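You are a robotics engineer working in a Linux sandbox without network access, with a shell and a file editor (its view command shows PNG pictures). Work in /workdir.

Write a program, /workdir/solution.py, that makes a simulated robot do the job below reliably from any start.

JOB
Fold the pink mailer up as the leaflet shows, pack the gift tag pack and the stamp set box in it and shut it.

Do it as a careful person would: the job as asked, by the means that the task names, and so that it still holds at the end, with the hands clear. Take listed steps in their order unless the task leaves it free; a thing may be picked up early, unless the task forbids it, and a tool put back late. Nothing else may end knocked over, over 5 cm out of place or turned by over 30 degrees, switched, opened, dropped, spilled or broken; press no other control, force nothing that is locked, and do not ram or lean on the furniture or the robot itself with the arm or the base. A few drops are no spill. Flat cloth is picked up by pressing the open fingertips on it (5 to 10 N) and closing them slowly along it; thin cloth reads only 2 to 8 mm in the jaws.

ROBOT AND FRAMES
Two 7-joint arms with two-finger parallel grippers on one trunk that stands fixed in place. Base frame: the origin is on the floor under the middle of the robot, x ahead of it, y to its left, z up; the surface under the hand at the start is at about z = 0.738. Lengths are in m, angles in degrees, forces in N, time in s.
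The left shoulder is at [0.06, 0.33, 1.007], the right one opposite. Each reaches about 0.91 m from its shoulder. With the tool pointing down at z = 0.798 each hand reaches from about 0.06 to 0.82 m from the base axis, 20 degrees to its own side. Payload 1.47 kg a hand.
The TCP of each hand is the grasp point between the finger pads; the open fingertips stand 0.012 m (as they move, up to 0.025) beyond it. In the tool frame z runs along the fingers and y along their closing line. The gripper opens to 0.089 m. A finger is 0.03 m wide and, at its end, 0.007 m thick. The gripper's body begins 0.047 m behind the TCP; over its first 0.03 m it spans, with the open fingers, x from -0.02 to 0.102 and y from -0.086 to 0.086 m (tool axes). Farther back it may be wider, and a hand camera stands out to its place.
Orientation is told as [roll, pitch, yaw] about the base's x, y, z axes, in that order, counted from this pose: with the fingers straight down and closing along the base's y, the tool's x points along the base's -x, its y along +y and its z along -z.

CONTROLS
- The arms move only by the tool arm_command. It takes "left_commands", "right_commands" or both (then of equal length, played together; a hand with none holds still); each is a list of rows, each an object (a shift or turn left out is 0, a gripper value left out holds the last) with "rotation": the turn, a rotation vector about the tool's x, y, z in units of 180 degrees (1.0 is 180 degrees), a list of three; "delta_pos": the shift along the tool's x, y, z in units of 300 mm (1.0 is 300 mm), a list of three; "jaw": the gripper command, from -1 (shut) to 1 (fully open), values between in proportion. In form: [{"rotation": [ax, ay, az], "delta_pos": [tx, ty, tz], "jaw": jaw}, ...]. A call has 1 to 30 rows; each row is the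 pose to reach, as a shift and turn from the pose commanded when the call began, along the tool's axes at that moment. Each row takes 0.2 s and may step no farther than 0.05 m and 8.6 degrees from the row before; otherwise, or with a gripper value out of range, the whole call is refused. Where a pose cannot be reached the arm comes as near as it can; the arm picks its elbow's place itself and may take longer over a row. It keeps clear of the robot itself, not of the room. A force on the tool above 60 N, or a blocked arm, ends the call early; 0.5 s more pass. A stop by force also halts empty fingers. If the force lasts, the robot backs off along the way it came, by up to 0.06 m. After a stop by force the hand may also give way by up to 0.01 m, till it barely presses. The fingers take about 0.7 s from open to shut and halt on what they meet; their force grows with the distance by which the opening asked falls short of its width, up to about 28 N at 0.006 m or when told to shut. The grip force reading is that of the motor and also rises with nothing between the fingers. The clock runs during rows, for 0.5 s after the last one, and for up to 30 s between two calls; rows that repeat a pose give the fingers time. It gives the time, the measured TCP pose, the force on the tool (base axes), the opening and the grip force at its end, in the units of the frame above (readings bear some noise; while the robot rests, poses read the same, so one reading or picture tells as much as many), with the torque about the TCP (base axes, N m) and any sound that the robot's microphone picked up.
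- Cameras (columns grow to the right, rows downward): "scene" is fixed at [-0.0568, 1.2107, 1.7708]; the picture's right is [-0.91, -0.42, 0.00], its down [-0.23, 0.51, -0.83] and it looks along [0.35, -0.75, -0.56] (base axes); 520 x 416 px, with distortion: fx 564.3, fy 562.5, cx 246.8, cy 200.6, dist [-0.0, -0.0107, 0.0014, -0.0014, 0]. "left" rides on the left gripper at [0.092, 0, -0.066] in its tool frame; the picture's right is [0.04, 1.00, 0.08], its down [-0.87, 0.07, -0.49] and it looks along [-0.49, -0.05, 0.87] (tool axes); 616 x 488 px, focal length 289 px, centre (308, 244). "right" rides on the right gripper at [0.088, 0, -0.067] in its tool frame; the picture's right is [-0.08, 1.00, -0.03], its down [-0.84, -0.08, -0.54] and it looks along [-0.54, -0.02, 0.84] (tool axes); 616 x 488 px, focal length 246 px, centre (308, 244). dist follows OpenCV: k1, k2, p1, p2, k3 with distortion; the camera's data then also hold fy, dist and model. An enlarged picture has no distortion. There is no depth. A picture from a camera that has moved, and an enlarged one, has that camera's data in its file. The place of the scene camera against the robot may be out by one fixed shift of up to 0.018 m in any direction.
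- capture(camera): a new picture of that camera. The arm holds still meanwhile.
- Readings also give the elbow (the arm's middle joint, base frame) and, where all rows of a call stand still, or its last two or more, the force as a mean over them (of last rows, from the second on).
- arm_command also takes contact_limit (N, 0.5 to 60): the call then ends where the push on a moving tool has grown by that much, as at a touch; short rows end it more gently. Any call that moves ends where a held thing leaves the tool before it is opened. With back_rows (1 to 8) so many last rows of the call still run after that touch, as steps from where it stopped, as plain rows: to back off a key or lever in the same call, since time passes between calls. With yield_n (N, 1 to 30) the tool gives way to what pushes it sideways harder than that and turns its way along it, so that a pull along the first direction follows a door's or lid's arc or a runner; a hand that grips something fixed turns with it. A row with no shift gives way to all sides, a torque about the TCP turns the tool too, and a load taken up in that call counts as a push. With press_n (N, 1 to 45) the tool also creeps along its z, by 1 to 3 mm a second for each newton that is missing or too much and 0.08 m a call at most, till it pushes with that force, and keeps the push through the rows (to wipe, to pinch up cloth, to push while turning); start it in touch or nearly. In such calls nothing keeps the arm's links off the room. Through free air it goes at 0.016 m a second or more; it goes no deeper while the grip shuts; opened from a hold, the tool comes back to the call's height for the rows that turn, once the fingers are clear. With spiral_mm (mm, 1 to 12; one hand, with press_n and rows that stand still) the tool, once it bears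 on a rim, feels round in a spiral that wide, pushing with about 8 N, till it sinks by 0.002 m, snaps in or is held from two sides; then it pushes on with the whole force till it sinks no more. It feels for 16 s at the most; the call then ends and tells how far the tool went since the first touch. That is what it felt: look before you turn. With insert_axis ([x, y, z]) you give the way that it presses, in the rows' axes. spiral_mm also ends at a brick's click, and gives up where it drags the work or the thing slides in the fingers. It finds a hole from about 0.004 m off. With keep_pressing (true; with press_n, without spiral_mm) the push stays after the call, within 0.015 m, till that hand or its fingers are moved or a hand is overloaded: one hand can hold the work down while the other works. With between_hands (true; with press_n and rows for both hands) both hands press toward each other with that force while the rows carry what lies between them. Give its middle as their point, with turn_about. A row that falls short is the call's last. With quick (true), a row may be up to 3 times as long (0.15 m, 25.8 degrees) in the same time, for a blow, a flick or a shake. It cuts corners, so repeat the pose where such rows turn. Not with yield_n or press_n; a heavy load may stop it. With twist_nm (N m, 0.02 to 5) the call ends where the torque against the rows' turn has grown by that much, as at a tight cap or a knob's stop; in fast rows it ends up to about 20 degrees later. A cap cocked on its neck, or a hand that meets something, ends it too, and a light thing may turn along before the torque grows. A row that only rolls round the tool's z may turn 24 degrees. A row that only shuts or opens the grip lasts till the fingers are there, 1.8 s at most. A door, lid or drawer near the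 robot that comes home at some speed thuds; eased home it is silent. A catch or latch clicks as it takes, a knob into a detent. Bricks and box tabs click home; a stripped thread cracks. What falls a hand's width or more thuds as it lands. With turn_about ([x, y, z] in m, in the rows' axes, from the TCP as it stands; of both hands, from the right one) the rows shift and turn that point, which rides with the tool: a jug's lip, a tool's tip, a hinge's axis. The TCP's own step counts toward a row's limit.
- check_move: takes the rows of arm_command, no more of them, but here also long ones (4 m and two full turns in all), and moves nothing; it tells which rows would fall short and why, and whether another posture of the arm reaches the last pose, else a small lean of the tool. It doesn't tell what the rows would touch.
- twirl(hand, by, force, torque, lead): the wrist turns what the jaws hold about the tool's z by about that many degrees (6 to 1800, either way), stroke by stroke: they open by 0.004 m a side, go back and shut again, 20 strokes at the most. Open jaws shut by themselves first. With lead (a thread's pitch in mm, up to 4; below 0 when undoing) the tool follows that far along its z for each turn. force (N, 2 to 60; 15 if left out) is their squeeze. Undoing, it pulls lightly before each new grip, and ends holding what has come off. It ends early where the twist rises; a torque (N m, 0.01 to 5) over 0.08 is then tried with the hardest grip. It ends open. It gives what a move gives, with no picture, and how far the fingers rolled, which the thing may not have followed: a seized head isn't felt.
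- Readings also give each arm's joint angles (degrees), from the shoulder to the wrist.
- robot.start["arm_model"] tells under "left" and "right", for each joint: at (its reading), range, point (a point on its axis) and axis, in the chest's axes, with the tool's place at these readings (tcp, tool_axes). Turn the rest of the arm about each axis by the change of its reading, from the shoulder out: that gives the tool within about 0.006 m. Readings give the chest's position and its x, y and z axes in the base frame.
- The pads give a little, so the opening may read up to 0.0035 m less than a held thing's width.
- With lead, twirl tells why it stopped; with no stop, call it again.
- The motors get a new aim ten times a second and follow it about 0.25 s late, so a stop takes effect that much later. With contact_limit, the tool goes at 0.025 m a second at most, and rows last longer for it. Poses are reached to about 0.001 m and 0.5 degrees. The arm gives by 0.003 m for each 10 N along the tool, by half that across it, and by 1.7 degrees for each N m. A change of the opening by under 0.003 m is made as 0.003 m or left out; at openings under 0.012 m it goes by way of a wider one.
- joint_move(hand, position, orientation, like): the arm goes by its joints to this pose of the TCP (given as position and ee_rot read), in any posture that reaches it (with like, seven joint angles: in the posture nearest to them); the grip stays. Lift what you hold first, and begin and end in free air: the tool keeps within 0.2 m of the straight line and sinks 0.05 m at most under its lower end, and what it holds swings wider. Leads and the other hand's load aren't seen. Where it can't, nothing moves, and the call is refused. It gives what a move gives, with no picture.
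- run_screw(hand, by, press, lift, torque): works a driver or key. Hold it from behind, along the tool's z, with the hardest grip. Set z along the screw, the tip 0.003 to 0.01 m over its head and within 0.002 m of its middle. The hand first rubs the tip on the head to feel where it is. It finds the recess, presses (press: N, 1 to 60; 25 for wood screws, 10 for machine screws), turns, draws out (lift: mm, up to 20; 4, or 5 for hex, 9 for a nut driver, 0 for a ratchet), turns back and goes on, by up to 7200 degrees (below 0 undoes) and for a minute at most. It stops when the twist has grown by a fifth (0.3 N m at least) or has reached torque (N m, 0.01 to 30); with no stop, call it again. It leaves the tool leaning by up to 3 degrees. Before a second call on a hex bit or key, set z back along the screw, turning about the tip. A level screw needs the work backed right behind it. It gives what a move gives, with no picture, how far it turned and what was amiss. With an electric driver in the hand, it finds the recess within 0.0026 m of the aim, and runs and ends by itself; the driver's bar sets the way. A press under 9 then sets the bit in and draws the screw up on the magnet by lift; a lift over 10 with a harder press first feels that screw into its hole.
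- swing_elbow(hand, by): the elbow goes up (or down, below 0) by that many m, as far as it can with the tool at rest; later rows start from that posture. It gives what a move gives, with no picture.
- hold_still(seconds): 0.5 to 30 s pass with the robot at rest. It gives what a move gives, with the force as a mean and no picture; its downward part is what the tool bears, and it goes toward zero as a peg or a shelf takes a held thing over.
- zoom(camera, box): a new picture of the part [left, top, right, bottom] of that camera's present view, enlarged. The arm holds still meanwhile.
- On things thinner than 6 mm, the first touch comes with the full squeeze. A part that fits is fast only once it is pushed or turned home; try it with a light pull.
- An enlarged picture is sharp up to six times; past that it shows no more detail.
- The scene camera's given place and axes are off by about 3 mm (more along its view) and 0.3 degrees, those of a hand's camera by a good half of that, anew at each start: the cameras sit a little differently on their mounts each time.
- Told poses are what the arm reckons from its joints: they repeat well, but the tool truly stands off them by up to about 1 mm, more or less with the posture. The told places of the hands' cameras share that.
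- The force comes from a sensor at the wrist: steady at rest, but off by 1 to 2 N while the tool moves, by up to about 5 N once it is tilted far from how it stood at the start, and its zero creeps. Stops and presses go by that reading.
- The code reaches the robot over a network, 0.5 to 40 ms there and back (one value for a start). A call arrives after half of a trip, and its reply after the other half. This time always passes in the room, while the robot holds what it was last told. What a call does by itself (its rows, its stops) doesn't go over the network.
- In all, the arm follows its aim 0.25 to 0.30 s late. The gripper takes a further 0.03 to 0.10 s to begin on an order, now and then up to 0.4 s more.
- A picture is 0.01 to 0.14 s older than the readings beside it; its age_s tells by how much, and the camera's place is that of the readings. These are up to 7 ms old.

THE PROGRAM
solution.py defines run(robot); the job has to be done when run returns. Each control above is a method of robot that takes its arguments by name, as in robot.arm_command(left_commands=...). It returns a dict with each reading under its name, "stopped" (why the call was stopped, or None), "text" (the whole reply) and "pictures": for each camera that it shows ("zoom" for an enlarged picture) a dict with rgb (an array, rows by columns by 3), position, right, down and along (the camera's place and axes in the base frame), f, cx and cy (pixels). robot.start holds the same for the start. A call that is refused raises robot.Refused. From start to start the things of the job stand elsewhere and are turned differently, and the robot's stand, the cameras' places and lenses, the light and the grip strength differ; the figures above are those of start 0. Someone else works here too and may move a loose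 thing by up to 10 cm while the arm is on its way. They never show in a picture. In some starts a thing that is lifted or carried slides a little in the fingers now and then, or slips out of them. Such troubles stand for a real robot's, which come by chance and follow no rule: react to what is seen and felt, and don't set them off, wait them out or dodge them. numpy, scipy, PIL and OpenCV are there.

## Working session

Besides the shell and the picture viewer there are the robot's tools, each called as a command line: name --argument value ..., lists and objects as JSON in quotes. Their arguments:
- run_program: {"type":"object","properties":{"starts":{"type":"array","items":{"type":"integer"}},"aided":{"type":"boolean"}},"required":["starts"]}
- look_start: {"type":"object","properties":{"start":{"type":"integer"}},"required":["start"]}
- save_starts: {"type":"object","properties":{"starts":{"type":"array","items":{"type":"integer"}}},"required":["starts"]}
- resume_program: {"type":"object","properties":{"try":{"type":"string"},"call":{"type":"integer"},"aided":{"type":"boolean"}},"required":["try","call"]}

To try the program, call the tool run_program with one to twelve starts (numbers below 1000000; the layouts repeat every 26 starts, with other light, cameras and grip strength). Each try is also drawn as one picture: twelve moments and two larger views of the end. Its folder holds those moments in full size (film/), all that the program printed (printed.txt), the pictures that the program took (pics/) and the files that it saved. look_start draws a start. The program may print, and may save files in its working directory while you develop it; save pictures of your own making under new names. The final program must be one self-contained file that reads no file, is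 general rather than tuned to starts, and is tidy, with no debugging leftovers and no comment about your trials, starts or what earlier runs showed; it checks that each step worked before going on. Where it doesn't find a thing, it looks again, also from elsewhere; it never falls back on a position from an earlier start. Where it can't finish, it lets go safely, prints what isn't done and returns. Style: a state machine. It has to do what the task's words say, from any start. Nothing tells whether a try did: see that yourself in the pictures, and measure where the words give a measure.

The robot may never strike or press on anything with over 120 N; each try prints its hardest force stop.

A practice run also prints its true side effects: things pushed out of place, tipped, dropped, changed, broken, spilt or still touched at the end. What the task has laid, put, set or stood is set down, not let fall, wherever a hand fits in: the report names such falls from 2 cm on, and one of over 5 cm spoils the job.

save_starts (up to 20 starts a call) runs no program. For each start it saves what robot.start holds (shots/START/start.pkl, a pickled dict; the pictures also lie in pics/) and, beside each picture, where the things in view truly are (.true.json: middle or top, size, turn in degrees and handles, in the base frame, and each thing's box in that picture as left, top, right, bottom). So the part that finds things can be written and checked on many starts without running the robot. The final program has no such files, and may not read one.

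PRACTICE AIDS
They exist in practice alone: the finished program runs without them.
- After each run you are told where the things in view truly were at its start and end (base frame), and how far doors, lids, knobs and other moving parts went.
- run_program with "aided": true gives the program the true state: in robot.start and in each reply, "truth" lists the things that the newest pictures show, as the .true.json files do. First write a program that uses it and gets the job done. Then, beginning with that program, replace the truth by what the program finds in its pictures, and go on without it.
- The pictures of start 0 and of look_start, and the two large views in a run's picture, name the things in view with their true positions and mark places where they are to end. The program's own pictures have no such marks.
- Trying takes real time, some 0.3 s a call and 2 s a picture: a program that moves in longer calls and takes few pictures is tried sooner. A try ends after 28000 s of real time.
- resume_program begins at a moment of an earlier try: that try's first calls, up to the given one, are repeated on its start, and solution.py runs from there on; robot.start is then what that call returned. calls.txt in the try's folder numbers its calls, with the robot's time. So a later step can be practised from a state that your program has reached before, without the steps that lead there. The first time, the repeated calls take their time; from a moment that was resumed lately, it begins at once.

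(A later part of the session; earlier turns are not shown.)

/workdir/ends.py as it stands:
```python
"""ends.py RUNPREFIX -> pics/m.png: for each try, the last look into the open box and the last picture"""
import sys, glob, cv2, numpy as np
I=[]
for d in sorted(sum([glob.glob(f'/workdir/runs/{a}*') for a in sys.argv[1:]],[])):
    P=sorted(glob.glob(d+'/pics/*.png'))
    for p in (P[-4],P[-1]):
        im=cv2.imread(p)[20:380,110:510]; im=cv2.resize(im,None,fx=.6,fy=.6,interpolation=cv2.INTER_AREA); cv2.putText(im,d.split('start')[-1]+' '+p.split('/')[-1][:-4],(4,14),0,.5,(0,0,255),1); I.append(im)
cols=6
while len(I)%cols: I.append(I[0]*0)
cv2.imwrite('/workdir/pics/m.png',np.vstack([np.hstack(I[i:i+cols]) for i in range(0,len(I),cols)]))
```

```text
truly, at the start (base frame, m): pink mailer middle [0.609, -0.11, 0.74], turned 74.0 degrees; gift tag pack middle [0.43, -0.35, 0.747], turned -62.0 degrees; pink mailer inside top [0.606, -0.109, 0.741], turned 74.0 degrees; stamp set box middle [0.556, 0.264, 0.747], turned -21.0 degrees; pink mailer right lid wing middle [0.475, 0.032, 0.74], turned to 0.0 degrees (shut 90.0, open 0.0); pink mailer right back ear middle [0.559, 0.017, 0.74], turned to 0.0 degrees (shut 90.0, open 0.0); pink mailer left lid wing middle [0.421, -0.16, 0.74], turned to 0.0 degrees (shut 90.0, open 0.0); pink mailer left back ear middle [0.5, -0.192, 0.74], turned to 0.0 degrees (shut 90.0, open 0.0); pink mailer tuck flap middle [0.372, -0.043, 0.74], turned to -0.0 degrees (shut 90.0, open 0.0); pink mailer lid middle [0.448, -0.064, 0.74], turned to -0.0 degrees (shut 90.0, open 0.0); pink mailer back wall middle [0.528, -0.087, 0.74], turned to -0.0 degrees (shut 90.0, open 0.0); pink mailer right wall top middle [0.651, 0.037,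 0.74], turned to 0.0 degrees (shut 90.0, open 0.0); pink mailer left wall top middle [0.568, -0.257, 0.74], turned to 0.0 degrees (shut 90.0, open 0.0); pink mailer right inner wall middle [0.66, 0.069, 0.74], turned to 0.0 degrees (shut 90.0, open 0.0); pink mailer left outer wall middle [0.577, -0.224, 0.74], turned to -0.0 degrees (shut 90.0, open 0.0); pink mailer left inner wall middle [0.559, -0.289, 0.74], turned to 0.0 degrees (shut 90.0, open 0.0)
truly, at the end (base frame, m): pink mailer right wall top middle [0.517, -0.003, 0.801], turned to 92.7 degrees (shut 90.0, open 0.0); pink mailer left wall top middle [0.488, -0.17, 0.801], turned to 92.1 degrees (shut 90.0, open 0.0); pink mailer right lid wing middle [0.515, -0.011, 0.776], turned to 92.1 degrees (shut 90.0, open 0.0); pink mailer left lid wing middle [0.488, -0.161, 0.776], turned to 92.9 degrees (shut 90.0, open 0.0); pink mailer right outer wall middle [0.518, 0.001, 0.771], turned to 89.6 degrees (shut 90.0, open 0.0); pink mailer left outer wall middle [0.487, -0.174, 0.771], turned to 89.6 degrees (shut 90.0, open 0.0); pink mailer right inner wall middle [0.517, -0.006, 0.771], turned to 86.6 degrees (shut 90.0, open 0.0); pink mailer left inner wall middle [0.488, -0.167, 0.771], turned to 87.2 degrees (shut 90.0, open 0.0); pink mailer lid middle [0.502, -0.086, 0.799], turned to 91.3 degrees (shut 90.0, open 0.0); pink mailer front wall middle [0.556, -0.096, 0.77], turned to 89.2 degrees (shut 90.0, open 0.0); pink mailer back wall middle [0.45, -0.077, 0.771], turned to 91.2 degrees (shut 90.0, open 0.0); mailer leaflet middle [0.899, -0.238, 0.871], turned -95.0 degrees
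truly, parts that move: pink mailer right lid wing turns from 90 (shut) to 0 (open) degrees: 0 at the start, 0 to 163.2 on the way, 92.1 at the end; pink mailer right back ear turns from 90 (shut) to 0 (open) degrees: 0 at the start, -33.7 to 148.2 on the way, 89.5 at the end; pink mailer left lid wing turns from 90 (shut) to 0 (open) degrees: 0 at the start, 0 to 162.2 on the way, 92.9 at the end; pink mailer left back ear turns from 90 (shut) to 0 (open) degrees: 0 at the start, -33.7 to 147.9 on the way, 89.5 at the end; pink mailer tuck flap turns from 90 (shut) to 0 (open) degrees: -0 at the start, -0 to 120.9 on the way, 88.2 at the end; pink mailer lid turns from 90 (shut) to 0 (open) degrees: -0 at the start, -1.4 to 91.3 on the way, 91.3 at the end; pink mailer back wall turns from 90 (shut) to 0 (open) degrees: -0 at the start, -0 to 149.7 on the way, 91.2 at the end; pink mailer right wall top turns from 90 (shut) to 0 (open) degrees: 0 at the start, 0 to 99.2 on the way, 92.7 at the end
The mailer is folded, packed and shut.

start 105: the program ran to its end; ended at 463 s after 317 calls; force stops 0; side effects: none; picture: runs/090_start105/film.png
truly, at the start (base frame, m): pink mailer middle [0.556, -0.149, 0.74], turned -10.0 degrees; gift tag pack middle [0.514, 0.158, 0.748], turned -67.0 degrees; pink mailer inside top [0.557, -0.145, 0.742], turned -10.0 degrees; stamp set box middle [0.399, -0.398, 0.748], turned 104.0 degrees; glue bottle middle [0.512, -0.55, 0.826], turned -128.0 degrees; pink mailer left lid wing middle [0.487, 0.034, 0.74], turned to 0.0 degrees (shut 90.0, open 0.0); water mister middle [0.359, -0.607, 0.851], turned -44.0 degrees; pink mailer tuck flap middle [0.599, 0.094, 0.74], turned to -0.0 degrees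 (shut 90.0, open 0.0); pink mailer left front ear middle [0.435, -0.212, 0.74], turned to -0.0 degrees (shut 90.0, open 0.0); pink mailer lid middle [0.585, 0.016, 0.74], turned to -0.0 degrees (shut 90.0, open 0.0); pink mailer left back ear middle [0.464, -0.048, 0.74], turned to 0.0 degrees (shut 90.0, open 0.0); pink mailer front wall middle [0.542, -0.232, 0.74], turned to 0.0 degrees (shut 90.0, open 0.0); pink mailer back wall middle [0.571, -0.065, 0.74], turned to -0.0 degrees (shut 90.0, open 0.0); pink mailer right lid wing middle [0.683, 0.0, 0.74], turned to 0.0 degrees (shut 90.0, open 0.0); pink mailer left outer wall middle [0.439, -0.128, 0.74], turned to -0.0 degrees (shut 90.0, open 0.0); pink mailer left wall top middle [0.406, -0.122, 0.74], turned to 0.0 degrees (shut 90.0, open 0.0)
truly, at the end (base frame, m): pink mailer right wall top middle [0.52, -0.004, 0.801], turned to 91.2 degrees (shut 90.0, open 0.0); pink mailer left wall top middle [0.486, -0.171, 0.801], turned to 91.9 degrees (shut 90.0, open 0.0); pink mailer right lid wing middle [0.517, -0.014, 0.777], turned to 93.4 degrees (shut 90.0, open 0.0); pink mailer right outer wall middle [0.52, -0.001, 0.771], turned to 89.6 degrees (shut 90.0, open 0.0); pink mailer left lid wing middle [0.487, -0.162, 0.777], turned to 93.4 degrees (shut 90.0, open 0.0); pink mailer left outer wall middle [0.485, -0.175, 0.771], turned to 89.6 degrees (shut 90.0, open 0.0); pink mailer right inner wall middle [0.519, -0.008, 0.771], turned to 88.2 degrees (shut 90.0, open 0.0); pink mailer left inner wall middle [0.487, -0.168, 0.771], turned to 87.4 degrees (shut 90.0, open 0.0); pink mailer lid middle [0.502, -0.088, 0.799], turned to 91.3 degrees (shut 90.0, open 0.0); pink mailer front wall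 middle [0.556, -0.099, 0.771], turned to 89.2 degrees (shut 90.0, open 0.0); pink mailer back wall middle [0.45, -0.077, 0.771], turned to 91.2 degrees (shut 90.0, open 0.0); glue bottle middle [0.512, -0.55, 0.826], turned -128.0 degrees; water mister middle [0.359, -0.607, 0.851], turned -44.0 degrees; mailer leaflet middle [0.88, -0.243, 0.872], turned -112.0 degrees
truly, parts that move: pink mailer left lid wing turns from 90 (shut) to 0 (open) degrees: 0 at the start, 0 to 163.4 on the way, 93.4 at the end; pink mailer tuck flap turns from 90 (shut) to 0 (open) degrees: -0 at the start, -0 to 122.4 on the way, 88.2 at the end; pink mailer left front ear turns from 90 (shut) to 0 (open) degrees: -0 at the start, -29.5 to 150.6 on the way, 89.5 at the end; pink mailer lid turns from 90 (shut) to 0 (open) degrees: -0 at the start, -1.4 to 91.3 on the way, 91.3 at the end; pink mailer left back ear turns from 90 (shut) to 0 (open) degrees: 0 at the start, -27.8 to 146.8 on the way, 89.5 at the end; pink mailer front wall turns from 90 (shut) to 0 (open) degrees: 0 at the start, 0 to 147.4 on the way, 89.2 at the end; pink mailer back wall turns from 90 (shut) to 0 (open) degrees: -0 at the start, -0 to 148.3 on the way, 91.2 at the end; pink mailer right lid wing turns from 90 (shut) to 0 (open) degrees: 0 at the start, 0 to 164.2 on the way, 93.4 at the end
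The mailer is folded, packed and shut.

start 106: the program ran to its end; ended at 486 s after 333 calls; force stops 0; side effects: none; picture: runs/090_start106/film.png
truly, at the start (base frame, m): pink mailer middle [0.619, -0.13, 0.746], turned 112.0 degrees; gift tag pack middle [0.545, 0.209, 0.752], turned 163.0 degrees; pink mailer inside top [0.616, -0.131, 0.747], turned 112.0 degrees; stamp set box middle [0.476, -0.396, 0.753], turned -103.0 degrees; pink mailer left lid wing middle [0.502, -0.285, 0.746], turned to 0.0 degrees (shut 90.0, open 0.0); pink mailer tuck flap middle [0.391, -0.223, 0.746], turned to -0.0 degrees (shut 90.0, open 0.0); pink mailer lid middle [0.464, -0.193, 0.746], turned to -0.0 degrees (shut 90.0, open 0.0); pink mailer left back ear middle [0.584, -0.262, 0.746], turned to 0.0 degrees (shut 90.0, open 0.0); pink mailer right inner wall middle [0.549, 0.043, 0.746], turned to 0.0 degrees (shut 90.0, open 0.0); pink mailer right wall top middle [0.561, 0.012, 0.746], turned to 0.0 degrees (shut 90.0, open 0.0); pink mailer back wall middle [0.541, -0.162, 0.746], turned to -0.0 degrees (shut 90.0, open 0.0); pink mailer right back ear middle [0.501, -0.061, 0.746], turned to 0.0 degrees (shut 90.0, open 0.0); pink mailer right outer wall middle [0.574, -0.019, 0.746], turned to -0.0 degrees (shut 90.0, open 0.0); pink mailer right lid wing middle [0.426, -0.101, 0.746], turned to 0.0 degrees (shut 90.0, open 0.0); pink mailer left outer wall middle [0.664, -0.24, 0.746], turned to -0.0 degrees (shut 90.0, open 0.0); pink mailer left wall top middle [0.677, -0.271, 0.746], turned to 0.0 degrees (shut 90.0, open 0.0)
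truly, at the end (base frame, m): pink mailer right wall top middle [0.513, -0.048, 0.807], turned to 93.0 degrees (shut 90.0, open 0.0); pink mailer left wall top middle [0.483, -0.216, 0.807], turned to 92.7 degrees (shut 90.0, open 0.0); pink mailer right lid wing middle [0.51, -0.057, 0.782], turned to 93.5 degrees (shut 90.0, open 0.0); pink mailer left lid wing middle [0.483, -0.207, 0.782], turned to 93.0 degrees (shut 90.0, open 0.0); pink mailer right outer wall middle [0.513, -0.045, 0.777], turned to 89.6 degrees (shut 90.0, open 0.0); pink mailer left outer wall middle [0.482, -0.219, 0.777], turned to 89.6 degrees (shut 90.0, open 0.0); pink mailer right inner wall middle [0.512, -0.052, 0.776], turned to 86.4 degrees (shut 90.0, open 0.0); pink mailer left inner wall middle [0.483, -0.212, 0.777], turned to 86.6 degrees (shut 90.0, open 0.0); pink mailer lid middle [0.498, -0.132, 0.804], turned to 91.3 degrees (shut 90.0, open 0.0); pink mailer front wall middle [0.551, -0.142, 0.776], turned to 89.2 degrees (shut 90.0, open 0.0); pink mailer back wall middle [0.445, -0.123, 0.776], turned to 91.2 degrees (shut 90.0, open 0.0); glue bottle middle [0.673, 0.374, 0.832], turned -141.0 degrees
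truly, parts that move: pink mailer left lid wing turns from 90 (shut) to 0 (open) degrees: 0 at the start, 0 to 163.4 on the way, 93 at the end; pink mailer tuck flap turns from 90 (shut) to 0 (open) degrees: -0 at the start, -0 to 121.6 on the way, 88.3 at the end; pink mailer lid turns from 90 (shut) to 0 (open) degrees: -0 at the start, -1.6 to 91.3 on the way, 91.3 at the end; pink mailer left back ear turns from 90 (shut) to 0 (open) degrees: 0 at the start, -34.8 to 146.5 on the way, 89.5 at the end; pink mailer right inner wall turns from 90 (shut) to 0 (open) degrees: 0 at the start, 0 to 105.6 on the way, 86.4 at the end; pink mailer right wall top turns from 90 (shut) to 0 (open) degrees: 0 at the start, 0 to 99.2 on the way, 93 at the end; pink mailer back wall turns from 90 (shut) to 0 (open) degrees: -0 at the start, -0 to 149.9 on the way, 91.2 at the end; pink mailer right back ear turns from 90 (shut) to 0 (open) degrees: 0 at the start, -34.8 to 145.4 on the way, 89.5 at the end
The mailer is folded, packed and shut.

start 107: the program ran to its end; ended at 423 s after 288 calls; force stops 0; side effects: none; picture: runs/090_start107/film.png
truly, at the start (base frame, m): pink mailer middle [0.525, 0.125, 0.746], turned -121.0 degrees; gift tag pack middle [0.447, 0.398, 0.753], turned -24.0 degrees; pink mailer inside top [0.529, 0.123, 0.747], turned -121.0 degrees; stamp set box middle [0.597, -0.212, 0.753], turned -97.0 degrees; pink mailer right inner wall middle [0.429, -0.034, 0.746], turned to 0.0 degrees (shut 90.0, open 0.0); pink mailer right wall top middle [0.446, -0.005, 0.746], turned to 0.0 degrees (shut 90.0, open 0.0); pink mailer left front ear middle [0.51, 0.261, 0.746], turned to -0.0 degrees (shut 90.0, open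 0.0); pink mailer right outer wall middle [0.464, 0.024, 0.746], turned to -0.0 degrees (shut 90.0, open 0.0); pink mailer right back ear middle [0.54, -0.011, 0.746], turned to 0.0 degrees (shut 90.0, open 0.0); pink mailer front wall middle [0.453, 0.169, 0.746], turned to 0.0 degrees (shut 90.0, open 0.0); pink mailer right lid wing middle [0.617, -0.046, 0.746], turned to 0.0 degrees (shut 90.0, open 0.0); glue bottle middle [0.441, 0.562, 0.832], turned -147.0 degrees; pink mailer left outer wall middle [0.587, 0.227, 0.746], turned to -0.0 degrees (shut 90.0, open 0.0); pink mailer right front ear middle [0.398, 0.075, 0.746], turned to -0.0 degrees (shut 90.0, open 0.0); pink mailer left wall top middle [0.604, 0.256, 0.746], turned to 0.0 degrees (shut 90.0, open 0.0); pink mailer left inner wall middle [0.621, 0.285, 0.746], turned to 0.0 degrees (shut 90.0, open 0.0)
truly, at the end (base frame, m): pink mailer left wall top middle [0.511, 0.0, 0.807], turned to 91.9 degrees (shut 90.0, open 0.0); pink mailer right wall top middle [0.47, 0.166, 0.807], turned to 90.0 degrees (shut 90.0, open 0.0); pink mailer left lid wing middle [0.508, 0.01, 0.782], turned to 95.5 degrees (shut 90.0, open 0.0); pink mailer right lid wing middle [0.471, 0.157, 0.782], turned to 92.5 degrees (shut 90.0, open 0.0); pink mailer left outer wall middle [0.512, -0.003, 0.777], turned to 89.6 degrees (shut 90.0, open 0.0); pink mailer right outer wall middle [0.469, 0.169, 0.777], turned to 89.5 degrees (shut 90.0, open 0.0); pink mailer left inner wall middle [0.51, 0.004, 0.777], turned to 87.4 degrees (shut 90.0, open 0.0); pink mailer right inner wall middle [0.471, 0.162, 0.777], turned to 89.4 degrees (shut 90.0, open 0.0); pink mailer lid middle [0.49, 0.083, 0.805], turned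 to 91.3 degrees (shut 90.0, open 0.0); pink mailer front wall middle [0.543, 0.096, 0.776], turned to 89.2 degrees (shut 90.0, open 0.0); pink mailer back wall middle [0.439, 0.07, 0.777], turned to 91.2 degrees (shut 90.0, open 0.0); glue bottle middle [0.441, 0.562, 0.832], turned -147.0 degrees; mailer leaflet middle [0.884, 0.086, 0.877], turned -73.0 degrees
truly, parts that move: pink mailer right inner wall turns from 90 (shut) to 0 (open) degrees: 0 at the start, 0 to 107.1 on the way, 89.4 at the end; pink mailer right wall top turns from 90 (shut) to 0 (open) degrees: 0 at the start, -0.4 to 98.7 on the way, 90 at the end; pink mailer left front ear turns from 90 (shut) to 0 (open) degrees: -0 at the start, -35.2 to 151.2 on the way, 89.5 at the end; pink mailer right outer wall turns from 90 (shut) to 0 (open) degrees: -0 at the start, -0 to 90.4 on the way, 89.5 at the end; pink mailer right back ear turns from 90 (shut) to 0 (open) degrees: 0 at the start, -34 to 149 on the way, 89.5 at the end; pink mailer front wall turns from 90 (shut) to 0 (open) degrees: 0 at the start, 0 to 148.7 on the way, 89.2 at the end; pink mailer right lid wing turns from 90 (shut) to 0 (open) degrees: 0 at the start, 0 to 163.3 on the way, 92.5 at the end; pink mailer left outer wall turns from 90 (shut) to 0 (open) degrees: -0 at the start, -0 to 90.4 on the way, 89.6 at the end
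The mailer is folded, packed and shut.

start 108: the program ran to its end; ended at 448 s after 314 calls; force stops 0; side effects: none; picture: runs/090_start108/film.png
truly, at the start (base frame, m): pink mailer middle [0.527, -0.131, 0.746], turned -134.0 degrees; gift tag pack middle [0.607, 0.136, 0.753], turned -5.0 degrees; pink mailer inside top [0.53, -0.133, 0.748], turned -134.0 degrees; stamp set box middle [0.472, -0.491, 0.753], turned -173.0 degrees; water mister middle [0.36, -0.643, 0.857], turned -63.0 degrees; pink mailer right lid wing middle [0.579, -0.319, 0.746], turned to 0.0 degrees (shut 90.0, open 0.0); pink mailer right back ear middle [0.511, -0.266, 0.746], turned to 0.0 degrees (shut 90.0, open 0.0); pink mailer right inner wall middle [0.398, -0.264, 0.746], turned to 0.0 degrees (shut 90.0, open 0.0); plastic cup middle [0.605, 0.335, 0.795], turned -91.0 degrees; pink mailer right wall top middle [0.421, -0.24, 0.746], turned to 0.0 degrees (shut 90.0, open 0.0); pink mailer right outer wall middle [0.444, -0.216, 0.746], turned to -0.0 degrees (shut 90.0, open 0.0); pink mailer lid middle [0.647, -0.247, 0.746], turned to -0.0 degrees (shut 90.0, open 0.0); pink mailer tuck flap middle [0.704, -0.302, 0.746], turned to -0.0 degrees (shut 90.0, open 0.0); pink mailer back wall middle [0.588, -0.189, 0.746], turned to -0.0 degrees (shut 90.0, open 0.0); pink mailer right front ear middle [0.392, -0.151, 0.746], turned to -0.0 degrees (shut 90.0, open 0.0); pink mailer left lid wing middle [0.717, -0.176, 0.746], turned to 0.0 degrees (shut 90.0, open 0.0)
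truly, at the end (base frame, m): pink mailer middle [0.493, -0.151, 0.746], turned 80.0 degrees; pink mailer right wall top middle [0.508, -0.067, 0.807], turned to 93.1 degrees (shut 90.0, open 0.0); pink mailer left wall top middle [0.479, -0.235, 0.807], turned to 92.5 degrees (shut 90.0, open 0.0); pink mailer right lid wing middle [0.505, -0.076, 0.782], turned to 93.3 degrees (shut 90.0, open 0.0); pink mailer right outer wall middle [0.508, -0.063, 0.777], turned to 89.6 degrees (shut 90.0, open 0.0); pink mailer left lid wing middle [0.48, -0.225, 0.782], turned to 93.0 degrees (shut 90.0, open 0.0); pink mailer left outer wall middle [0.479, -0.238, 0.777], turned to 89.6 degrees (shut 90.0, open 0.0); pink mailer right inner wall middle [0.507, -0.071, 0.777], turned to 86.2 degrees (shut 90.0, open 0.0); pink mailer left inner wall middle [0.48, -0.231, 0.777], turned to 86.8 degrees (shut 90.0, open 0.0); pink mailer lid middle [0.493, -0.151, 0.805], turned to 91.3 degrees (shut 90.0, open 0.0); pink mailer front wall middle [0.547, -0.16, 0.776], turned to 89.2 degrees (shut 90.0, open 0.0); pink mailer back wall middle [0.441, -0.142, 0.777], turned to 91.2 degrees (shut 90.0, open 0.0); water mister middle [0.36, -0.643, 0.857], turned -63.0 degrees; plastic cup middle [0.605, 0.335, 0.795], turned -91.0 degrees
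truly, parts that move: pink mailer right lid wing turns from 90 (shut) to 0 (open) degrees: 0 at the start, 0 to 164.3 on the way, 93.3 at the end; pink mailer right back ear turns from 90 (shut) to 0 (open) degrees: 0 at the start, -29.8 to 147.5 on the way, 89.5 at the end; pink mailer right inner wall turns from 90 (shut) to 0 (open) degrees: 0 at the start, 0 to 105.9 on the way, 86.2 at the end; pink mailer right wall top turns from 90 (shut) to 0 (open) degrees: 0 at the start, -0.4 to 99.5 on the way, 93.1 at the end; pink mailer right outer wall turns from 90 (shut) to 0 (open) degrees: -0 at the start, -0 to 90.4 on the way, 89.6 at the end; pink mailer lid turns from 90 (shut) to 0 (open) degrees: -0 at the start, -1.8 to 91.3 on the way, 91.3 at the end; pink mailer tuck flap turns from 90 (shut) to 0 (open) degrees: -0 at the start, -0 to 122.1 on the way, 88.3 at the end; pink mailer back wall turns from 90 (shut) to 0 (open) degrees: -0 at the start, -0 to 148.8 on the way, 91.2 at the end
While packing the items: stopped in row 14 (right hand): the held thing left the tool; the commanded pose is now the measured one
The mailer is folded, packed and shut.

start 109: the program ran to its end; ended at 439 s after 303 calls; force stops 0; side effects: none; picture: runs/090_start109/film.png
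truly, at the start (base frame, m): pink mailer middle [0.579, -0.221, 0.74], turned -34.0 degrees; gift tag pack middle [0.467, 0.153, 0.747], turned -99.0 degrees; pink mailer inside top [0.581, -0.218, 0.742], turned -34.0 degrees; stamp set box middle [0.427, -0.426, 0.747], turned 29.0 degrees; plastic cup middle [0.331, -0.561, 0.789], turned 85.0 degrees; glue bottle middle [0.461, -0.648, 0.826], turned -65.0 degrees; pink mailer front wall middle [0.532, -0.291, 0.74], turned to 0.0 degrees (shut 90.0, open 0.0); pink mailer right front ear middle [0.623, -0.351, 0.74], turned to -0.0 degrees (shut 90.0, open 0.0); pink mailer left front ear middle [0.442, -0.23, 0.74], turned to -0.0 degrees (shut 90.0, open 0.0); pink mailer left inner wall middle [0.424, -0.118, 0.74], turned to 0.0 degrees (shut 90.0, open 0.0); pink mailer left wall top middle [0.452, -0.136, 0.74], turned to 0.0 degrees (shut 90.0, open 0.0); pink mailer left back ear middle [0.535, -0.092, 0.74], turned to 0.0 degrees (shut 90.0, open 0.0); pink mailer left lid wing middle [0.59, -0.027, 0.74], turned to 0.0 degrees (shut 90.0, open 0.0); pink mailer left outer wall middle [0.48, -0.155, 0.74], turned to -0.0 degrees (shut 90.0, open 0.0); pink mailer right outer wall middle [0.678, -0.287, 0.74], turned to -0.0 degrees (shut 90.0, open 0.0); pink mailer right wall top middle [0.706, -0.306, 0.74], turned to 0.0 degrees (shut 90.0, open 0.0)
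truly, at the end (base frame, m): pink mailer right wall top middle [0.508, -0.09, 0.801], turned to 89.6 degrees (shut 90.0, open 0.0); pink mailer left wall top middle [0.49, -0.259, 0.802], turned to 86.4 degrees (shut 90.0, open 0.0); pink mailer right lid wing middle [0.506, -0.1, 0.777], turned to 94.9 degrees (shut 90.0, open 0.0); pink mailer right outer wall middle [0.509, -0.087, 0.771], turned to 89.5 degrees (shut 90.0, open 0.0); pink mailer left lid wing middle [0.49, -0.25, 0.777], turned to 92.4 degrees (shut 90.0, open 0.0); pink mailer left outer wall middle [0.49, -0.263, 0.771], turned to 89.6 degrees (shut 90.0, open 0.0); pink mailer right inner wall middle [0.508, -0.094, 0.771], turned to 89.8 degrees (shut 90.0, open 0.0); pink mailer left inner wall middle [0.49, -0.255, 0.772], turned to 92.9 degrees (shut 90.0, open 0.0); pink mailer lid middle [0.499, -0.175, 0.799], turned to 91.3 degrees (shut 90.0, open 0.0); pink mailer back wall middle [0.446, -0.169, 0.771], turned to 91.2 degrees (shut 90.0, open 0.0); pink mailer front wall middle [0.553, -0.18, 0.77], turned to 89.2 degrees (shut 90.0, open 0.0); plastic cup middle [0.331, -0.561, 0.789], turned 85.0 degrees; glue bottle middle [0.461, -0.648, 0.826], turned -65.0 degrees; pen pot middle [0.53, 0.333, 0.791], turned -54.0 degrees
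truly, parts that move: pink mailer front wall turns from 90 (shut) to 0 (open) degrees: 0 at the start, 0 to 146.8 on the way, 89.2 at the end; pink mailer right front ear turns from 90 (shut) to 0 (open) degrees: -0 at the start, -27.9 to 154.4 on the way, 89.5 at the end; pink mailer left front ear turns from 90 (shut) to 0 (open) degrees: -0 at the start, -27.9 to 154.3 on the way, 89.5 at the end; pink mailer left inner wall turns from 90 (shut) to 0 (open) degrees: 0 at the start, 0 to 106.7 on the way, 92.9 at the end; pink mailer left wall top turns from 90 (shut) to 0 (open) degrees: 0 at the start, -0.4 to 89 on the way, 86.4 at the end; pink mailer left back ear turns from 90 (shut) to 0 (open) degrees: 0 at the start, -28.6 to 144.1 on the way, 89.5 at the end; pink mailer left lid wing turns from 90 (shut) to 0 (open) degrees: 0 at the start, 0 to 162.7 on the way, 92.4 at the end; pink mailer left outer wall turns from 90 (shut) to 0 (open) degrees: -0 at the start, -0.1 to 90.4 on the way, 89.6 at the end
The mailer is folded, packed and shut.
```

```bash
cd /workdir && cmp solution.py final/solution_090.py && echo same && python3 ends.py 090 && ls -la pics/m.png
```

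```text
same
-rw-r--r-- 1 agent agent 1763496 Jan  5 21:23 pics/m.png
```

View /workdir/pics/m.png

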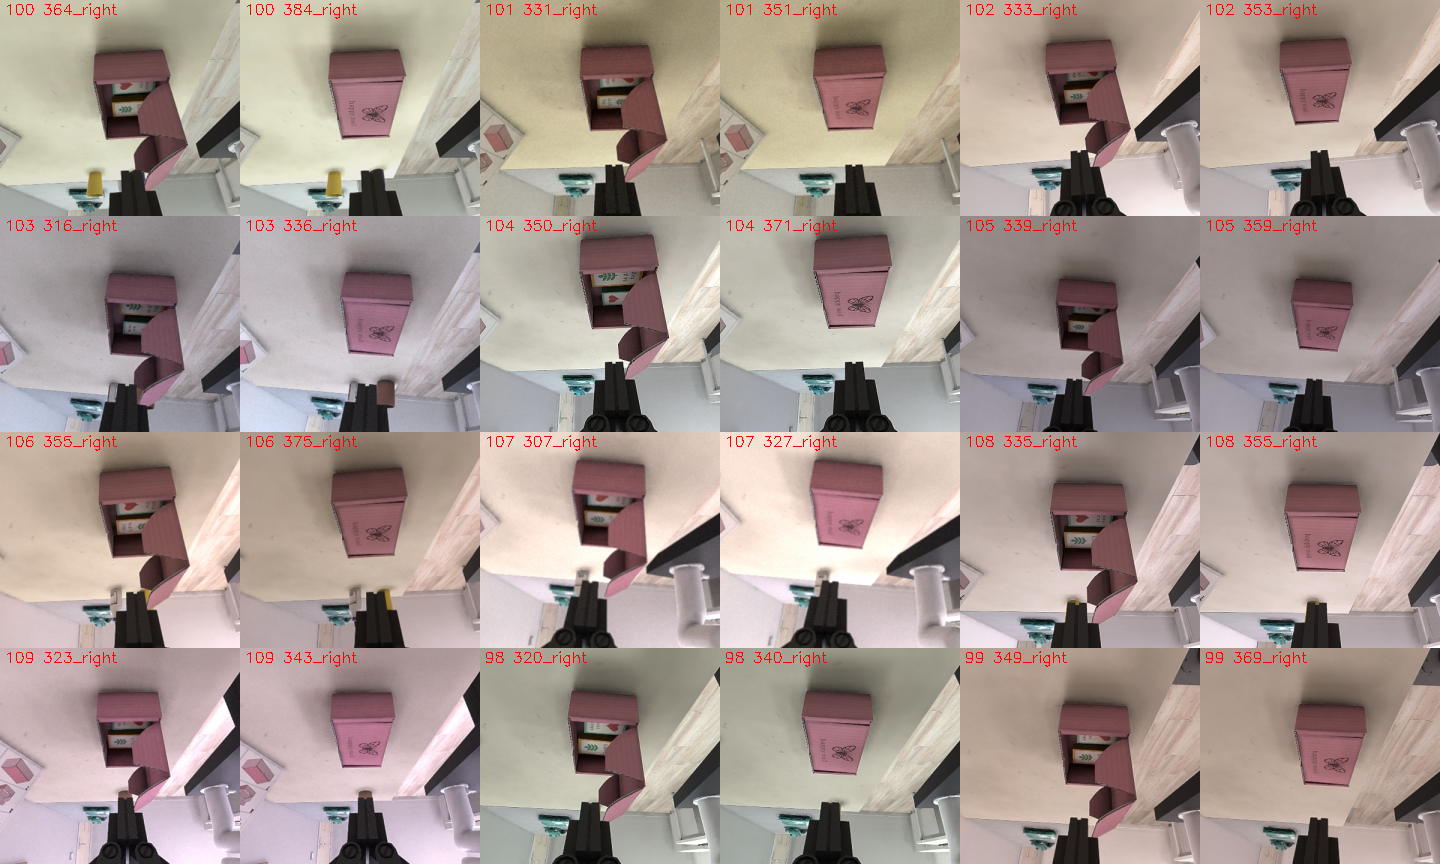

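```bash
cd /workdir && cat ends.py
```

```text
"""ends.py RUNPREFIX -> pics/m.png: for each try, the last look into the open box and the last picture"""
import sys, glob, cv2, numpy as np
I=[]
for d in sorted(sum([glob.glob(f'/workdir/runs/{a}*') for a in sys.argv[1:]],[])):
    P=sorted(glob.glob(d+'/pics/*.png'))
    for p in (P[-4],P[-1]):
        im=cv2.imread(p)[20:380,110:510]; im=cv2.resize(im,None,fx=.6,fy=.6,interpolation=cv2.INTER_AREA); cv2.putText(im,d.split('start')[-1]+' '+p.split('/')[-1][:-4],(4,14),0,.5,(0,0,255),1); I.append(im)
cols=6
while len(I)%cols: I.append(I[0]*0)
cv2.imwrite('/workdir/pics/m.png',np.vstack([np.hstack(I[i:i+cols]) for i in range(0,len(I),cols)]))
```

run_program --starts '[110,111,112,113,114,115,116,117,118,119,120,121]'

```text
start 110: the simulator could not run this start; take another

start 111: the simulator could not run this start; take another

start 112: the simulator could not run this start; take another

start 113: the simulator could not run this start; take another

start 114: the simulator could not run this start; take another

start 115: the simulator could not run this start; take another

start 116: the simulator could not run this start; take another

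start 117: the simulator could not run this start; take another

start 118: the simulator could not run this start; take another

start 119: the simulator could not run this start; take another

start 120: the simulator could not run this start; take another

start 121: the simulator could not run this start; take another
```

```bash
cd /workdir && df -h /workdir /tmp | cat && du -sh runs && free -g && ls runs | tail -16 && ps -u $(id -u) -o pid,etime,rss,cmd | head -20
```

```text
Filesystem      Size  Used Avail Use% Mounted on
/dev/vda        252G  8.4G   73G  11% /
/dev/vda        252G  8.4G   73G  11% /
6.9G	runs
               total        used        free      shared  buff/cache   available
Mem:               3           0           3           0           0           3
Swap:              0           0           0
086_start95
087_start86
088_start86
089_start95
090_start100
090_start101
090_start102
090_start103
090_start104
090_start105
090_start106
090_start107
090_start108
090_start109
090_start98
090_start99
  PID     ELAPSED   RSS CMD
  450    18:52:04  5160 bash /dev/fd/3
16590       00:00  3320 bash /dev/fd/3
16591       00:00  2832 bash /dev/fd/3
16600       00:00  3952 ps -u 1000 -o pid,etime,rss,cmd
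16601       00:00  3212 head -20
```

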